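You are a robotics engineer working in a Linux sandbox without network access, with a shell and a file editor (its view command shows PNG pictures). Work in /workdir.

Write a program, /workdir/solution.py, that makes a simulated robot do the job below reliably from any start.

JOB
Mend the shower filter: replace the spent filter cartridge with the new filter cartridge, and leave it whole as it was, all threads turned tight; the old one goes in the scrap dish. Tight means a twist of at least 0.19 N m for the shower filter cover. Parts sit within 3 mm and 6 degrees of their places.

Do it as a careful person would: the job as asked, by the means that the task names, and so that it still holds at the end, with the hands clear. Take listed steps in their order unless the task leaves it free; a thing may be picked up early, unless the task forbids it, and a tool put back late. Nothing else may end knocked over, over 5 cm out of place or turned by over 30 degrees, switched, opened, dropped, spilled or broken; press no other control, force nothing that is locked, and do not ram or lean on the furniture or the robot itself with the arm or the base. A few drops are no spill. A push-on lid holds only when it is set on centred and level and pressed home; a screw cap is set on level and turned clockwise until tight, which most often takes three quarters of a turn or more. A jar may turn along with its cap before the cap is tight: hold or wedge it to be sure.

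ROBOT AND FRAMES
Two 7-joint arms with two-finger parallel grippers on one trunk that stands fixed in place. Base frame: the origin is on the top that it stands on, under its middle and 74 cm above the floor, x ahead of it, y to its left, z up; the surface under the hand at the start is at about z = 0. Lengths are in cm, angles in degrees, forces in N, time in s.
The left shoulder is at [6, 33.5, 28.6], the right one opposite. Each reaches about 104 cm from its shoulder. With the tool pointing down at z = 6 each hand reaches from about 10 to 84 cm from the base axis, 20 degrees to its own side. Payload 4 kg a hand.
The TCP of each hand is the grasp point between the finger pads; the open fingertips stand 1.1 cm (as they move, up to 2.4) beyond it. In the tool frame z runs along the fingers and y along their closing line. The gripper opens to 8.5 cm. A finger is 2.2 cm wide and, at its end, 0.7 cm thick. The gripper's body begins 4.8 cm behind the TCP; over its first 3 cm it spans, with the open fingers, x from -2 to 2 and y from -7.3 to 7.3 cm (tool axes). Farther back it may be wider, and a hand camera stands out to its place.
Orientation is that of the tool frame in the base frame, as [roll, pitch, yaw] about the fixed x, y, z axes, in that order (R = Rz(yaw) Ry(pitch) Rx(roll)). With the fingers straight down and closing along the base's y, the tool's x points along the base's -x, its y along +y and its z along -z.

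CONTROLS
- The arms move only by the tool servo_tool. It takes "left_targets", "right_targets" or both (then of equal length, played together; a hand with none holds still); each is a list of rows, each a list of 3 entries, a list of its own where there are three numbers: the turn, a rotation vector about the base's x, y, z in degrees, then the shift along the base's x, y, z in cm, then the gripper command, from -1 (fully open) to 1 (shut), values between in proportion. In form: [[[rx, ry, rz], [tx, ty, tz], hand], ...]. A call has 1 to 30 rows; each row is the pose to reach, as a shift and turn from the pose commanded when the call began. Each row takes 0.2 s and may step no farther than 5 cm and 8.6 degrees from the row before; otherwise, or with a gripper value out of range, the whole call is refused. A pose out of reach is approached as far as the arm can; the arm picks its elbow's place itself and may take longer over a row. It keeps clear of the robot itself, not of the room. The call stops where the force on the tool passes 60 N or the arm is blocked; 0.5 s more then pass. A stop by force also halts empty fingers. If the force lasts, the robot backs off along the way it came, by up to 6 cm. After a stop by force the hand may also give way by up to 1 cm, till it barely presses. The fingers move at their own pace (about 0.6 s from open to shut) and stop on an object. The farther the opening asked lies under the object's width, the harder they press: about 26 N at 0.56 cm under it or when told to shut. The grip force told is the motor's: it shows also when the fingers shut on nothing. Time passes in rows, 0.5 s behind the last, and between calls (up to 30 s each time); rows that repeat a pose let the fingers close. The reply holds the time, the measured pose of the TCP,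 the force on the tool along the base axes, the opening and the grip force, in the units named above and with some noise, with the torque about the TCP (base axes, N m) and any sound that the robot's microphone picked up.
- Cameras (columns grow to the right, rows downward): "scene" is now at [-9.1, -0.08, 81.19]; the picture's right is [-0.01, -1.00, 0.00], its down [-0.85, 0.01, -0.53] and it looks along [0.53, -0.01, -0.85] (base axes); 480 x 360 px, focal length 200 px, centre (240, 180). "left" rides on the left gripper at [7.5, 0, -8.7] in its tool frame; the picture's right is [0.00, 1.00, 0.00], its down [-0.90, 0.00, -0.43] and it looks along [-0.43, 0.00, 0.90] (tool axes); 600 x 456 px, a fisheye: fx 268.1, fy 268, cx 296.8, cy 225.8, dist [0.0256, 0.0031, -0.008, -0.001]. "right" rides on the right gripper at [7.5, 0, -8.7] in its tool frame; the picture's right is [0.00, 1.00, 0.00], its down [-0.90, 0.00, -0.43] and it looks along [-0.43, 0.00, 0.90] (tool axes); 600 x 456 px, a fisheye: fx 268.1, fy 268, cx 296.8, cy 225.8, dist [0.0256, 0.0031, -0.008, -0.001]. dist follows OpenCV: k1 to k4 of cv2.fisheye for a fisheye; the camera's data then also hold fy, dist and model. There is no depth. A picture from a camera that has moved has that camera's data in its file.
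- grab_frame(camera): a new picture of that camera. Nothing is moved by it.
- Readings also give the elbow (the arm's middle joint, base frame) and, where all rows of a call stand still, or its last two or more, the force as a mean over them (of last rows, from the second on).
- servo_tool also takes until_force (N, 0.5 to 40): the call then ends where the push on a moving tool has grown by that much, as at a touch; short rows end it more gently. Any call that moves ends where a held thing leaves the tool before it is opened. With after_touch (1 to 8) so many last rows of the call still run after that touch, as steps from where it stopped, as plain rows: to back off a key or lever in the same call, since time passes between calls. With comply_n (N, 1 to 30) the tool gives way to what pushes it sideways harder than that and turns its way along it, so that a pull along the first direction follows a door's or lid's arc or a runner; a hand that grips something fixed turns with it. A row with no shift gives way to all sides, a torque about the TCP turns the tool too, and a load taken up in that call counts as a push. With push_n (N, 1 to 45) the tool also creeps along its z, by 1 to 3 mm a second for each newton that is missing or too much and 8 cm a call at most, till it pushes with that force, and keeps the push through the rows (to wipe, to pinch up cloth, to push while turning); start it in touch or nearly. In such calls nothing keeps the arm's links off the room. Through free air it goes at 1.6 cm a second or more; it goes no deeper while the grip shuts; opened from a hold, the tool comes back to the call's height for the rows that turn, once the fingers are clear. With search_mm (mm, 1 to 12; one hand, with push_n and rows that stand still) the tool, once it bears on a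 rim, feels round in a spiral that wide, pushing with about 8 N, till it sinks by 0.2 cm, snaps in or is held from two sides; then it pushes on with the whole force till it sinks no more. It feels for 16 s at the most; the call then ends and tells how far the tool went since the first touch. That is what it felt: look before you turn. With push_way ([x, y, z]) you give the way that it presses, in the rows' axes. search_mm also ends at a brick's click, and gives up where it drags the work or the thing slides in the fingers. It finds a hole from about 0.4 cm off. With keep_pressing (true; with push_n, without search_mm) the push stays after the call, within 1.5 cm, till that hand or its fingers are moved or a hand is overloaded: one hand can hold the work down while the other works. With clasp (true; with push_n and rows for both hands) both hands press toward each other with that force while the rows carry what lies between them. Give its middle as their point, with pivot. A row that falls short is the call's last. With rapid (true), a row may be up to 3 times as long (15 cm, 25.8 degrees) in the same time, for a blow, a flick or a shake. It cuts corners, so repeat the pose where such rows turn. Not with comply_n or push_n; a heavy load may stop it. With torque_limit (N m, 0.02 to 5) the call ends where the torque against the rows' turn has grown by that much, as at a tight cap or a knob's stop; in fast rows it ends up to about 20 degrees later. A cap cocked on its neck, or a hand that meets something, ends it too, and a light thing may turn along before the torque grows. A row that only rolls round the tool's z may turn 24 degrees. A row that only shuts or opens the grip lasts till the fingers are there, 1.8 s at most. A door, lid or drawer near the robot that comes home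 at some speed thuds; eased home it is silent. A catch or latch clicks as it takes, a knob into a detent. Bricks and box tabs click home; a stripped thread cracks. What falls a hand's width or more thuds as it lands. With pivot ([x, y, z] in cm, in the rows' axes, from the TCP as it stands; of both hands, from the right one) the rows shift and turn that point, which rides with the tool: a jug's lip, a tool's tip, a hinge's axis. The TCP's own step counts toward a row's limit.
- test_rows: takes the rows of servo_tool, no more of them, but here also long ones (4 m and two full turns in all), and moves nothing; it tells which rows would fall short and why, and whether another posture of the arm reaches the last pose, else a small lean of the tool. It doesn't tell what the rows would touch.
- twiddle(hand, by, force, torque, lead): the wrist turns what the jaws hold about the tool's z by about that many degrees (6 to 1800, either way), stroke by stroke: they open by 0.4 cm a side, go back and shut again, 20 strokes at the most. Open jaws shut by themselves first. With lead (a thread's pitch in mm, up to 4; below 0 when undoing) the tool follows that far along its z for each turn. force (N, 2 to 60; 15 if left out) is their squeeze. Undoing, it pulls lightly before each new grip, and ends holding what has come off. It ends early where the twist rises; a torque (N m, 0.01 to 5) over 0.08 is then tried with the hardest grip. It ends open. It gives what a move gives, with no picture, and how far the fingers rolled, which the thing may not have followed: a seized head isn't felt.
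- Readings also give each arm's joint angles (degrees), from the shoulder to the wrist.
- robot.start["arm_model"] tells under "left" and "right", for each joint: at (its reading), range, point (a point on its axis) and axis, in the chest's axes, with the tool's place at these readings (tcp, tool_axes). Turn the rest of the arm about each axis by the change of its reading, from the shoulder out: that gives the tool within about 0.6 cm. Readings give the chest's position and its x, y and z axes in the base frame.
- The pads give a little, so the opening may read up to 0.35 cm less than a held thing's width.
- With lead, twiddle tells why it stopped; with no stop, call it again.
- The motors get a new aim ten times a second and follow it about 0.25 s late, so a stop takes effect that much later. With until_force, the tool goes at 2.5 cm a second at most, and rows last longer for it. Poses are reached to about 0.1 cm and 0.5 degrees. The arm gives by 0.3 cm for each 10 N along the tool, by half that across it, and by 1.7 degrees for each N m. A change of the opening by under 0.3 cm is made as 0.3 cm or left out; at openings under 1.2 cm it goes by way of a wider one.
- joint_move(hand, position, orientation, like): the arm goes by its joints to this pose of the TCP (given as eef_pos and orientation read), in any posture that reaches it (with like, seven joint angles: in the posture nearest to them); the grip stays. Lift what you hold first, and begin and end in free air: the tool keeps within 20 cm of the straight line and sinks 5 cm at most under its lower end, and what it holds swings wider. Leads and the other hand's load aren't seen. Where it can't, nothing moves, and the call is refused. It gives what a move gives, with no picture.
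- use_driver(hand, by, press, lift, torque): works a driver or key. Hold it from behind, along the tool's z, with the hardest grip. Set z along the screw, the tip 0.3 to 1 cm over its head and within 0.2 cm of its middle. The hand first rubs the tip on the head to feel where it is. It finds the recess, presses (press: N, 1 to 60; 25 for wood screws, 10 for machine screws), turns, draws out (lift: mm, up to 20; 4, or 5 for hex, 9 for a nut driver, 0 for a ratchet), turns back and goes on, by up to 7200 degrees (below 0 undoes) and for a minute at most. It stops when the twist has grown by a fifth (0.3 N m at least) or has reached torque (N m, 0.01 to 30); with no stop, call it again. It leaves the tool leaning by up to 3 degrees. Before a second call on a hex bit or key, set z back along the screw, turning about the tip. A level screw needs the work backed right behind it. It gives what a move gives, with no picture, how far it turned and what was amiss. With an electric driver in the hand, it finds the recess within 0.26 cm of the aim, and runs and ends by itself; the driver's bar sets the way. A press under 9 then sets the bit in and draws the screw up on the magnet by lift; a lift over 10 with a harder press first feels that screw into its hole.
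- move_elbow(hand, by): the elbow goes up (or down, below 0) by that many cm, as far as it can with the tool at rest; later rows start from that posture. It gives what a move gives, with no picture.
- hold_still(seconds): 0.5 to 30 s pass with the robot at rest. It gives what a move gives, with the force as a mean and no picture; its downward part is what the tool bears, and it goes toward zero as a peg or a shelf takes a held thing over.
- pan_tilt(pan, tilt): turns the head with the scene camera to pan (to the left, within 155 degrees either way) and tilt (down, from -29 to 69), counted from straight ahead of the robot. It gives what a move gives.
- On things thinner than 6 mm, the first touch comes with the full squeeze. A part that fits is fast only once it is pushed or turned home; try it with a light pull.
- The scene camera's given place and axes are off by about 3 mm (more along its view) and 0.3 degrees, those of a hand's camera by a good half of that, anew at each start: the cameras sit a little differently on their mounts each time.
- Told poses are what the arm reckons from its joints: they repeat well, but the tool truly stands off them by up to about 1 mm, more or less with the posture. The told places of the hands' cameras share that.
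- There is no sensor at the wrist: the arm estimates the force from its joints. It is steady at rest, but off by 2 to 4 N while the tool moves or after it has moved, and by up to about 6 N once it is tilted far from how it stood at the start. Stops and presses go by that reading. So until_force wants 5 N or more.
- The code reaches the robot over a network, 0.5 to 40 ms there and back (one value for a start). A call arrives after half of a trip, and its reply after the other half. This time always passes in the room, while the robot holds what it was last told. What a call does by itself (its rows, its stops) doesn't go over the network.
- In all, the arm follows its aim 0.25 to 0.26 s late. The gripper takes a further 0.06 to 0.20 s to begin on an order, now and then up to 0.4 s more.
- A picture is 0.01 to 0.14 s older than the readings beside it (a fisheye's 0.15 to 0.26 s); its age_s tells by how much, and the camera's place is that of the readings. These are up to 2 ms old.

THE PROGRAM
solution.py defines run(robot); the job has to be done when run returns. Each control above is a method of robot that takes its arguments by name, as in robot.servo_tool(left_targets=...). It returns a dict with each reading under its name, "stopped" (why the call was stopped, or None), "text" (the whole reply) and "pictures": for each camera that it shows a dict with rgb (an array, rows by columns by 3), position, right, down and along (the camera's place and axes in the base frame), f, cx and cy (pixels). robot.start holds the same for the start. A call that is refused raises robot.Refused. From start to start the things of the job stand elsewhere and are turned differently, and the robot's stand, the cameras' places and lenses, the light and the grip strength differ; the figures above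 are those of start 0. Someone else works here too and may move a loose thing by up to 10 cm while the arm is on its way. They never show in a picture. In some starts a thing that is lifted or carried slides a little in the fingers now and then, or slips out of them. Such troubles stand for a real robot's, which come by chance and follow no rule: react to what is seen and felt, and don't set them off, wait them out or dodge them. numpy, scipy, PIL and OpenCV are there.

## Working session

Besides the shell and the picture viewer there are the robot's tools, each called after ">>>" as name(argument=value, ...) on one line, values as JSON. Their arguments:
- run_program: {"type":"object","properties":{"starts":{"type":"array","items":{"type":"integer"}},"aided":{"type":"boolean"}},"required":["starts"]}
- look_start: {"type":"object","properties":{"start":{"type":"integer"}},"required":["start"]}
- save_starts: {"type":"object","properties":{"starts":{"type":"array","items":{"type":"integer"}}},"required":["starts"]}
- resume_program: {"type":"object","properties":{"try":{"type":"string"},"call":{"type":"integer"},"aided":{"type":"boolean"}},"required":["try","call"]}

Start 0 reads:
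time: 0.0
left_eef_pos: [43.44, 15.13, 35.74]
left_orientation: [-180.0, 0.0, 180.0]
left_ft_force: [-0.1, 0.0, 0.2]
left_ft_torque: [0.04, -0.03, -0.05]
left_finger_gap: 8.51
left_gripper_force: 0.1
left_joint angles: [-4.2, 18.5, -42.1, 80.0, 12.3, 86.2, 142.8]
left_elbow: [18.91, 34.61, 68.6]
right_eef_pos: [44.6, -31.09, 25.72]
right_orientation: [-179.9, 0.1, 179.9]
right_ft_force: [0.0, 0.0, 0.1]
right_ft_torque: [0.01, 0.01, 0.0]
right_finger_gap: 8.51
right_gripper_force: 0.1
right_joint angles: [-47.9, 39.5, -85.8, 98.9, 40.2, 80.5, 135.3]
right_elbow: [22.8, -53.19, 61.53]
chest position: [-0.0, 0.0, 28.56]
chest axes: [[1.0, -0.0002, 0.0], [0.0002, 1.0, 0.0], [0.0, 0.0, 1.0]]
head pan, tilt: [-0.7, 57.9]
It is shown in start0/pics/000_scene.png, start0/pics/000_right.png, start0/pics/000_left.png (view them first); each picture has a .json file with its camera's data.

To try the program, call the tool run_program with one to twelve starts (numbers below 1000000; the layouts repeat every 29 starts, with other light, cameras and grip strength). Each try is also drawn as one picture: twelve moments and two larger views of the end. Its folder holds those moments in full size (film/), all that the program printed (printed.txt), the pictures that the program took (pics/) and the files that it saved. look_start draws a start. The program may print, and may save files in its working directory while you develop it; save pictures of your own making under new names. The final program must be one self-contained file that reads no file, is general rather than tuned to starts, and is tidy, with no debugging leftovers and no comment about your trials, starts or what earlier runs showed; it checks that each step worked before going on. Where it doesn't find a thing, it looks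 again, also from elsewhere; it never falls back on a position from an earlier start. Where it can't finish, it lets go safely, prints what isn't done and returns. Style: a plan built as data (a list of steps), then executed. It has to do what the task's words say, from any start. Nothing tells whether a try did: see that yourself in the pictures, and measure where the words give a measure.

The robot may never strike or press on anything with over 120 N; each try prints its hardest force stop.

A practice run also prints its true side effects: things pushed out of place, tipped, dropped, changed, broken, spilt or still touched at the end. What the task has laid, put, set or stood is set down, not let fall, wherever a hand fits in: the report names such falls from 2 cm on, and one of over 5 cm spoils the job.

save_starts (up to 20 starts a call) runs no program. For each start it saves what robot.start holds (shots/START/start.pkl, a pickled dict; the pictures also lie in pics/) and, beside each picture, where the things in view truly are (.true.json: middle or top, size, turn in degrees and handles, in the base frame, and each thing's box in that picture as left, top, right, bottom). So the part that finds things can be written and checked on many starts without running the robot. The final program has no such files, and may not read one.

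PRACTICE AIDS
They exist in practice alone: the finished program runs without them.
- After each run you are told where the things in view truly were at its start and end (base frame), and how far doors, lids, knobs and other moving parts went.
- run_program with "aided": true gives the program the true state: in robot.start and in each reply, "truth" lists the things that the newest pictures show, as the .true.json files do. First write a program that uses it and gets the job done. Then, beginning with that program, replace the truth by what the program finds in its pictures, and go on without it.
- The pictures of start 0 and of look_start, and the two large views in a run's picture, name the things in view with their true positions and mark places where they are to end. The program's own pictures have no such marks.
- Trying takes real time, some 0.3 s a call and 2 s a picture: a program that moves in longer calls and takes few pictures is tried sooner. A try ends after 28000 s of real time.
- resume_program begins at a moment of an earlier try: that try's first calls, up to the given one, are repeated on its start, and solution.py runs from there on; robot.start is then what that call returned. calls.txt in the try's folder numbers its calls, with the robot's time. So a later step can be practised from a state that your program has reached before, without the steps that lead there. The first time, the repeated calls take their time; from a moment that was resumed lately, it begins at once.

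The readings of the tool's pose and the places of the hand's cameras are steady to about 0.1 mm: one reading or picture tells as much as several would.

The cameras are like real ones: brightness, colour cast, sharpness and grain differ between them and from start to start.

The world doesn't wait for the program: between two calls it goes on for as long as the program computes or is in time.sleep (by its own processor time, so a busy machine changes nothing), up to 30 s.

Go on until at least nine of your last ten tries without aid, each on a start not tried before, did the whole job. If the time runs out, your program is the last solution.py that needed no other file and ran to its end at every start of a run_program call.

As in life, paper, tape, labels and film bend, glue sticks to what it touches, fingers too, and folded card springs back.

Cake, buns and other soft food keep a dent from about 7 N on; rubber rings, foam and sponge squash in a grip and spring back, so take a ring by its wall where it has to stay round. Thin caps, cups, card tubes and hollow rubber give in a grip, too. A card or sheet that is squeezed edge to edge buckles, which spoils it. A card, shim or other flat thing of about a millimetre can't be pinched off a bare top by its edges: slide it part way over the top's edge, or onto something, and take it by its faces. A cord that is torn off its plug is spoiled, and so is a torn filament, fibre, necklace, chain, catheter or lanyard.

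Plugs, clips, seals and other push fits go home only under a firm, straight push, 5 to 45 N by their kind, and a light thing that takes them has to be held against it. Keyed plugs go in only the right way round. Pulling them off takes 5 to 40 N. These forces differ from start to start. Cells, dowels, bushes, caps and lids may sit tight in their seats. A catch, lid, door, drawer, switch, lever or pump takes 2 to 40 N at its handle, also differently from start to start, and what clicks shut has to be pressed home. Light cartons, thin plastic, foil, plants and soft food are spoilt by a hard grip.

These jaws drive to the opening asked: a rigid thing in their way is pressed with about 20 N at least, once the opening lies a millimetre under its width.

```bash
cd /workdir; ls -laR . | head -50; cat start0/pics/*.json; nproc; free -g; python3 -c "import cv2, scipy, numpy; print(cv2.__version__, scipy.__version__, numpy.__version__)"
```

```text
.:
total 16
drwxr-xr-x  4 agent agent 4096 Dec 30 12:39 .
drwxr-xr-x 22 root  root  4096 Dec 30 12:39 ..
drwxr-xr-x  2 agent agent 4096 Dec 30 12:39 pics
drwxr-xr-x  3 agent agent 4096 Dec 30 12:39 start0

./pics:
total 8
drwxr-xr-x 2 agent agent 4096 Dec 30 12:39 .
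drwxr-xr-x 4 agent agent 4096 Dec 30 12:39 ..

./start0:
total 12
drwxr-xr-x 3 agent agent 4096 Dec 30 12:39 .
drwxr-xr-x 4 agent agent 4096 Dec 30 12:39 ..
drwxr-xr-x 2 agent agent 4096 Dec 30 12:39 pics

./start0/pics:
total 1064
drwxr-xr-x 2 agent agent   4096 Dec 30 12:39 .
drwxr-xr-x 3 agent agent   4096 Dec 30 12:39 ..
-rw-r--r-- 1 agent agent    268 Jan  1  1970 000_left.json
-rw-r--r-- 1 agent agent 376310 Jan  1  1970 000_left.png
-rw-r--r-- 1 agent agent    270 Jan  1  1970 000_right.json
-rw-r--r-- 1 agent agent 376539 Jan  1  1970 000_right.png
-rw-r--r-- 1 agent agent    193 Jan  1  1970 000_scene.json
-rw-r--r-- 1 agent agent 315223 Jan  1  1970 000_scene.png
{"position": [35.85, 15.03, 44.39], "right": [0.0016, 1.0, 0.0001], "down": [0.9023, -0.0015, 0.4311], "along": [0.4311, -0.0007, -0.9023], "f": 268.1, "cx": 296.8, "cy": 225.8, "fy": 268.0, "dist": [0.0256, 0.0031, -0.008, -0.001], "model": "fisheye", "age_s": 0.206}{"position": [37.07, -30.96, 34.37], "right": [0.0024, 1.0, -0.0015], "down": [0.9015, -0.0014, 0.4327], "along": [0.4327, -0.0023, -0.9015], "f": 268.1, "cx": 296.8, "cy": 225.8, "fy": 268.0, "dist": [0.0256, 0.0031, -0.008, -0.001], "model": "fisheye", "age_s": 0.213}{"position": [-9.1, -0.08, 81.19], "right": [-0.0119, -0.9999, 0.0], "down": [-0.847, 0.0101, -0.5315], "along": [0.5315, -0.0063, -0.847], "f": 199.6, "cx": 240.0, "cy": 180.0, "age_s": 0.025}2
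               total        used        free      shared  buff/cache   available
Mem:               3           0           3           0           0           3
Swap:              0           0           0
4.12.0 1.16.1 2.3.5
```

View /workdir/start0/pics/000_scene.png

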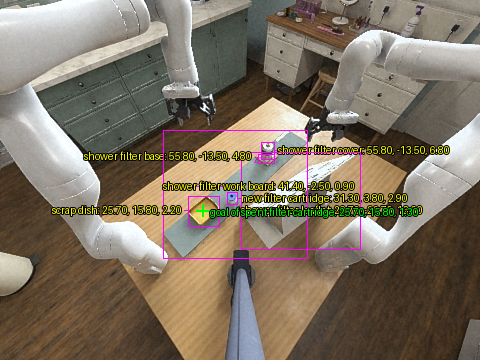

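View /workdir/start0/pics/000_right.png

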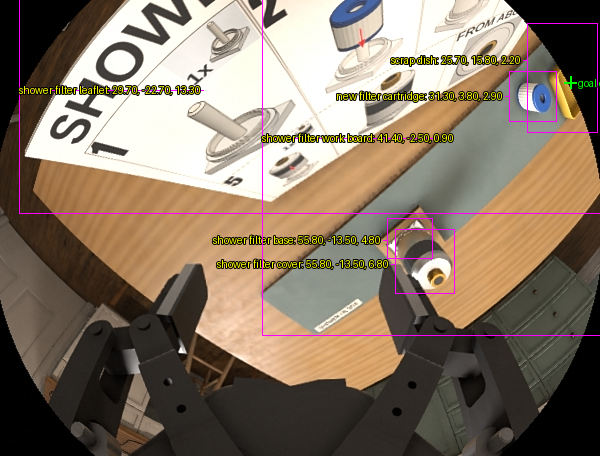

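View /workdir/start0/pics/000_left.png

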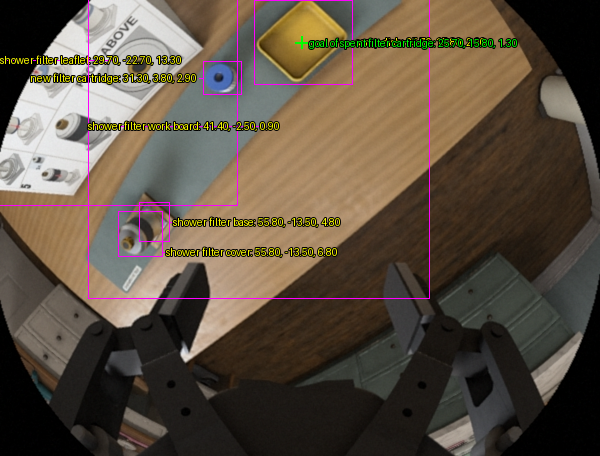

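>>> save_starts(starts=[0,1,2,3,4,5,6,7,8,9,10,11,12,13,14,15,16,17,18,19])

```text
shots/0: start.pkl, pics/000_scene.true.json, pics/000_right.true.json, pics/000_left.true.json
shots/1: start.pkl, pics/000_scene.true.json, pics/000_right.true.json, pics/000_left.true.json
shots/2: start.pkl, pics/000_scene.true.json, pics/000_right.true.json, pics/000_left.true.json
shots/3: start.pkl, pics/000_scene.true.json, pics/000_right.true.json, pics/000_left.true.json
shots/4: start.pkl, pics/000_scene.true.json, pics/000_right.true.json, pics/000_left.true.json
shots/5: start.pkl, pics/000_scene.true.json, pics/000_right.true.json, pics/000_left.true.json
shots/6: start.pkl, pics/000_scene.true.json, pics/000_right.true.json, pics/000_left.true.json
shots/7: start.pkl, pics/000_scene.true.json, pics/000_right.true.json, pics/000_left.true.json
shots/8: start.pkl, pics/000_scene.true.json, pics/000_right.true.json, pics/000_left.true.json
shots/9: start.pkl, pics/000_scene.true.json, pics/000_right.true.json, pics/000_left.true.json
shots/10: start.pkl, pics/000_scene.true.json, pics/000_right.true.json, pics/000_left.true.json
shots/11: start.pkl, pics/000_scene.true.json, pics/000_right.true.json, pics/000_left.true.json
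shots/12: start.pkl, pics/000_scene.true.json, pics/000_right.true.json, pics/000_left.true.json
shots/13: start.pkl, pics/000_scene.true.json, pics/000_right.true.json, pics/000_left.true.json
shots/14: start.pkl, pics/000_scene.true.json, pics/000_right.true.json, pics/000_left.true.json
shots/15: start.pkl, pics/000_scene.true.json, pics/000_right.true.json, pics/000_left.true.json
shots/16: start.pkl, pics/000_scene.true.json, pics/000_right.true.json, pics/000_left.true.json
shots/17: start.pkl, pics/000_scene.true.json, pics/000_right.true.json, pics/000_left.true.json
shots/18: start.pkl, pics/000_scene.true.json, pics/000_right.true.json, pics/000_left.true.json
shots/19: start.pkl, pics/000_scene.true.json, pics/000_right.true.json, pics/000_left.true.json
```

>>> save_starts(starts=[20,21,22,23,24,25,26,27,28,29,30,31,32,33,34,35,36,37,38,39])

```text
shots/20: start.pkl, pics/000_scene.true.json, pics/000_right.true.json, pics/000_left.true.json
shots/21: start.pkl, pics/000_scene.true.json, pics/000_right.true.json, pics/000_left.true.json
shots/22: start.pkl, pics/000_scene.true.json, pics/000_right.true.json, pics/000_left.true.json
shots/23: start.pkl, pics/000_scene.true.json, pics/000_right.true.json, pics/000_left.true.json
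shots/24: start.pkl, pics/000_scene.true.json, pics/000_right.true.json, pics/000_left.true.json
shots/25: start.pkl, pics/000_scene.true.json, pics/000_right.true.json, pics/000_left.true.json
shots/26: start.pkl, pics/000_scene.true.json, pics/000_right.true.json, pics/000_left.true.json
shots/27: start.pkl, pics/000_scene.true.json, pics/000_right.true.json, pics/000_left.true.json
shots/28: start.pkl, pics/000_scene.true.json, pics/000_right.true.json, pics/000_left.true.json
shots/29: start.pkl, pics/000_scene.true.json, pics/000_right.true.json, pics/000_left.true.json
shots/30: start.pkl, pics/000_scene.true.json, pics/000_right.true.json, pics/000_left.true.json
shots/31: start.pkl, pics/000_scene.true.json, pics/000_right.true.json, pics/000_left.true.json
shots/32: start.pkl, pics/000_scene.true.json, pics/000_right.true.json, pics/000_left.true.json
shots/33: start.pkl, pics/000_scene.true.json, pics/000_right.true.json, pics/000_left.true.json
shots/34: start.pkl, pics/000_scene.true.json, pics/000_right.true.json, pics/000_left.true.json
shots/35: start.pkl, pics/000_scene.true.json, pics/000_right.true.json, pics/000_left.true.json
shots/36: start.pkl, pics/000_scene.true.json, pics/000_right.true.json, pics/000_left.true.json
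shots/37: start.pkl, pics/000_scene.true.json, pics/000_right.true.json, pics/000_left.true.json
shots/38: start.pkl, pics/000_scene.true.json, pics/000_right.true.json, pics/000_left.true.json
shots/39: start.pkl, pics/000_scene.true.json, pics/000_right.true.json, pics/000_left.true.json
```

```bash
cd /workdir; ls shots/0 shots/0/pics; cat shots/0/pics/*.true.json; python3 -c "
import pickle
d=pickle.load(open('shots/0/start.pkl','rb'))
for k,v in d.items():
    if k=='pictures':
        for c,p in v.items(): print(c,{a:(b.shape if hasattr(b,'shape') else b) for a,b in p.items()})
    else: print(k,repr(v))
"
```

```text
shots/0:
pics
start.pkl

shots/0/pics:
000_left.json
000_left.png
000_left.true.json
000_right.json
000_right.png
000_right.true.json
000_scene.json
000_scene.png
000_scene.true.json
{"time_s": 0.0, "things": [{"name": "new filter cartridge", "centre": [31.3, 3.8, 2.9], "size": [4.2, 4.2, 4.0], "yaw": -104.0, "tilt": 0, "foot_top_z": [0.9, 4.9], "box": [203, 61, 241, 94]}, {"name": "shower filter cover", "centre": [55.8, -13.5, 6.8], "size": [5.8, 5.8, 8.2], "yaw": 135.0, "tilt": 0, "foot_top_z": [2.7, 10.9], "box": [118, 211, 162, 256]}, {"name": "scrap", "top": [25.7, 15.8, 1.3], "size": [10.4, 8.4], "yaw": 135.0}, {"name": "shower filter leaflet", "centre": [29.7, -22.7, 13.3], "size": [42.0, 19.3, 26.5], "yaw": 125.0, "tilt": 0, "foot_top_z": [0.0, 26.5], "box": [-12, -80, 237, 205]}, {"name": "shower filter base", "centre": [55.8, -13.5, 4.8], "size": [6.0, 6.0, 7.8], "yaw": 135.0, "tilt": 0, "foot_top_z": [0.9, 8.7], "box": [139, 202, 169, 241]}, {"name": "shower filter work board", "centre": [41.4, -2.5, 0.9], "size": [84.0, 14.0, 1.8], "yaw": 135.0, "tilt": 0, "foot_top_z": [0.0, 1.8], "box": [88, -48, 429, 298]}, {"name": "scrap dish", "centre":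 [25.7, 15.8, 2.2], "size": [11.0, 9.0, 2.5], "yaw": 135.0, "tilt": 0, "foot_top_z": [0.9, 3.4], "box": [254, 0, 352, 84]}]}{"time_s": 0.0, "things": [{"name": "new filter cartridge", "centre": [31.3, 3.8, 2.9], "size": [4.2, 4.2, 4.0], "yaw": -104.0, "tilt": 0, "foot_top_z": [0.9, 4.9], "box": [509, 71, 556, 121]}, {"name": "shower filter cover", "centre": [55.8, -13.5, 6.8], "size": [5.8, 5.8, 8.2], "yaw": 135.0, "tilt": 0, "foot_top_z": [2.7, 10.9], "box": [395, 229, 454, 293]}, {"name": "scrap", "top": [25.7, 15.8, 1.3], "size": [10.4, 8.4], "yaw": 135.0}, {"name": "shower filter leaflet", "centre": [29.7, -22.7, 13.3], "size": [42.0, 19.3, 26.5], "yaw": 125.0, "tilt": 0, "foot_top_z": [0.0, 26.5], "box": [19, -38, 606, 213]}, {"name": "shower filter base", "centre": [55.8, -13.5, 4.8], "size": [6.0, 6.0, 7.8], "yaw": 135.0, "tilt": 0, "foot_top_z": [0.9, 8.7], "box": [387, 218, 432, 258]}, {"name": "shower filter work board", "centre": [41.4, -2.5, 0.9], "size": [84.0, 14.0, 1.8], "yaw": 135.0, "tilt": 0, "foot_top_z": [0.0, 1.8], "box": [262, -55, 602, 335]}, {"name": "scrap dish", "centre": [25.7, 15.8, 2.2], "size": [11.0, 9.0, 2.5], "yaw": 135.0, "tilt": 0, "foot_top_z": [0.9, 3.4], "box": [527, 23, 597, 132]}]}{"time_s": 0.0, "things": [{"name": "new filter cartridge", "centre": [31.3, 3.8, 2.9], "size": [4.2, 4.2, 4.0], "yaw": -104.0, "tilt": 0, "foot_top_z": [0.9, 4.9], "box": [227, 192, 237, 204]}, {"name": "shower filter cover", "centre": [55.8, -13.5, 6.8], "size": [5.8, 5.8, 8.2], "yaw": 135.0, "tilt": 0, "foot_top_z": [2.7, 10.9], "box": [261, 142, 274, 159]}, {"name": "scrap", "top": [25.7, 15.8, 1.3], "size": [10.4, 8.4], "yaw": 135.0}, {"name": "shower filter leaflet", "centre": [29.7, -22.7, 13.3], "size": [42.0, 19.3, 26.5], "yaw": 125.0, "tilt": 0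, "foot_top_z": [0.0, 26.5], "box": [241, 152, 360, 249]}, {"name": "shower filter base", "centre": [55.8, -13.5, 4.8], "size": [6.0, 6.0, 7.8], "yaw": 135.0, "tilt": 0, "foot_top_z": [0.9, 8.7], "box": [258, 154, 274, 163]}, {"name": "shower filter work board", "centre": [41.4, -2.5, 0.9], "size": [84.0, 14.0, 1.8], "yaw": 135.0, "tilt": 0, "foot_top_z": [0.0, 1.8], "box": [163, 130, 307, 258]}, {"name": "scrap dish", "centre": [25.7, 15.8, 2.2], "size": [11.0, 9.0, 2.5], "yaw": 135.0, "tilt": 0, "foot_top_z": [0.9, 3.4], "box": [188, 196, 219, 226]}]}stopped None
text 'time: 0.0\nleft_eef_pos: [43.44, 15.13, 35.74]\nleft_orientation: [-180.0, 0.0, 180.0]\nleft_ft_force: [-0.1, 0.0, 0.2]\nleft_ft_torque: [0.04, -0.03, -0.05]\nleft_finger_gap: 8.51\nleft_gripper_force: 0.1\nleft_joint angles: [-4.2, 18.5, -42.1, 80.0, 12.3, 86.2, 142.8]\nleft_elbow: [18.91, 34.61, 68.6]\nright_eef_pos: [44.6, -31.09, 25.72]\nright_orientation: [-179.9, 0.1, 179.9]\nright_ft_force: [0.0, 0.0, 0.1]\nright_ft_torque: [0.01, 0.01, 0.0]\nright_finger_gap: 8.51\nright_gripper_force: 0.1\nright_joint angles: [-47.9, 39.5, -85.8, 98.9, 40.2, 80.5, 135.3]\nright_elbow: [22.8, -53.19, 61.53]\nchest position: [-0.0, 0.0, 28.56]\nchest axes: [[1.0, -0.0002, 0.0], [0.0002, 1.0, 0.0], [0.0, 0.0, 1.0]]\nhead pan, tilt: [-0.7, 57.9]'
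time 0.0
left_eef_pos [43.44, 15.13, 35.74]
left_orientation [-180.0, 0.0, 180.0]
left_ft_force [-0.1, 0.0, 0.2]
left_ft_torque [0.04, -0.03, -0.05]
left_finger_gap 8.51
left_gripper_force 0.1
left_joint angles [-4.2, 18.5, -42.1, 80.0, 12.3, 86.2, 142.8]
left_elbow [18.91, 34.61, 68.6]
right_eef_pos [44.6, -31.09, 25.72]
right_orientation [-179.9, 0.1, 179.9]
right_ft_force [0.0, 0.0, 0.1]
right_ft_torque [0.01, 0.01, 0.0]
right_finger_gap 8.51
right_gripper_force 0.1
right_joint angles [-47.9, 39.5, -85.8, 98.9, 40.2, 80.5, 135.3]
right_elbow [22.8, -53.19, 61.53]
chest position [-0.0, 0.0, 28.56]
chest axes [[1.0, -0.0002, 0.0], [0.0002, 1.0, 0.0], [0.0, 0.0, 1.0]]
head pan, tilt [-0.7, 57.9]
scene {'position': (3,), 'right': (3,), 'down': (3,), 'along': (3,), 'f': 199.6, 'cx': 240.0, 'cy': 180.0, 'age_s': 0.025, 'rgb': (360, 480, 3)}
right {'position': (3,), 'right': (3,), 'down': (3,), 'along': (3,), 'f': 268.1, 'cx': 296.8, 'cy': 225.8, 'fy': 268.0, 'dist': (4,), 'model': 'fisheye', 'age_s': 0.213, 'rgb': (456, 600, 3)}
left {'position': (3,), 'right': (3,), 'down': (3,), 'along': (3,), 'f': 268.1, 'cx': 296.8, 'cy': 225.8, 'fy': 268.0, 'dist': (4,), 'model': 'fisheye', 'age_s': 0.206, 'rgb': (456, 600, 3)}
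arm_model {'left': {'at': [-4.21, 18.48, -42.11, 79.96, 12.31, 86.23, 142.79], 'range': [[-175.0, 175.0], [-126.0, 126.0], [-175.0, 175.0], [2.0, 145.0], [-175.0, 175.0], [-117.0, 117.0], [-175.0, 175.0]], 'point': [[6.0, 33.0, -12.83], [5.96, 33.54, 0.0], [12.56, 34.66, 19.96], [18.85, 34.65, 40.05], [35.04, 21.57, 38.8], [43.44, 15.16, 38.1], [43.43, 15.15, 21.36]], 'axis': [[0.0, 0.0, -1.0], [-0.0733, 0.9973, 0.0], [0.3161, 0.0232, 0.9484], [0.5799, 0.7865, -0.2126], [0.7945, -0.6036, -0.0661], [0.605, 0.7962, 0.0001], [-0.0002, 0.0003, -1.0]], 'slides': [False, False, False, False, False, False, False], 'tcp': [43.42, 15.15, 7.15], 'tool_axes': [[-1.0, 0.0004, 0.0002], [0.0004, 1.0, 0.0003], [-0.0002, 0.0003, -1.0]]}, 'right': {'at': [-47.88, 39.49, -85.81, 98.89, 40.17, 80.46, 135.3], 'range': [[-175.0, 175.0], [-126.0, 126.0], [-175.0, 175.0], [2.0, 145.0], [-175.0, 175.0], [-117.0, 117.0], [-175.0, 175.0]], 'point': [[6.0, -33.0, -12.83], [5.6, -33.36, 0.0], [14.1, -43.71, 16.24], [22.78, -53.24, 32.88], [37.13, -38.41, 29.84], [44.55, -31.07, 28.09], [44.58, -31.08, 11.34]], 'axis': [[0.0, 0.0, 1.0], [0.7417, 0.6707, 0.0], [-0.4266, 0.4717, -0.7717], [-0.462, 0.6199, 0.6343], [-0.7023, -0.6924, 0.1652], [-0.7024, 0.7118, -0.0024], [-0.002, 0.0014, 1.0]], 'slides': [False, False, False, False, False, False, False], 'tcp': [44.61, -31.1, -2.86], 'tool_axes': [[-1.0, 0.0014, -0.002], [0.0014, 1.0, -0.0014], [0.002, -0.0014, -1.0]]}}
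```

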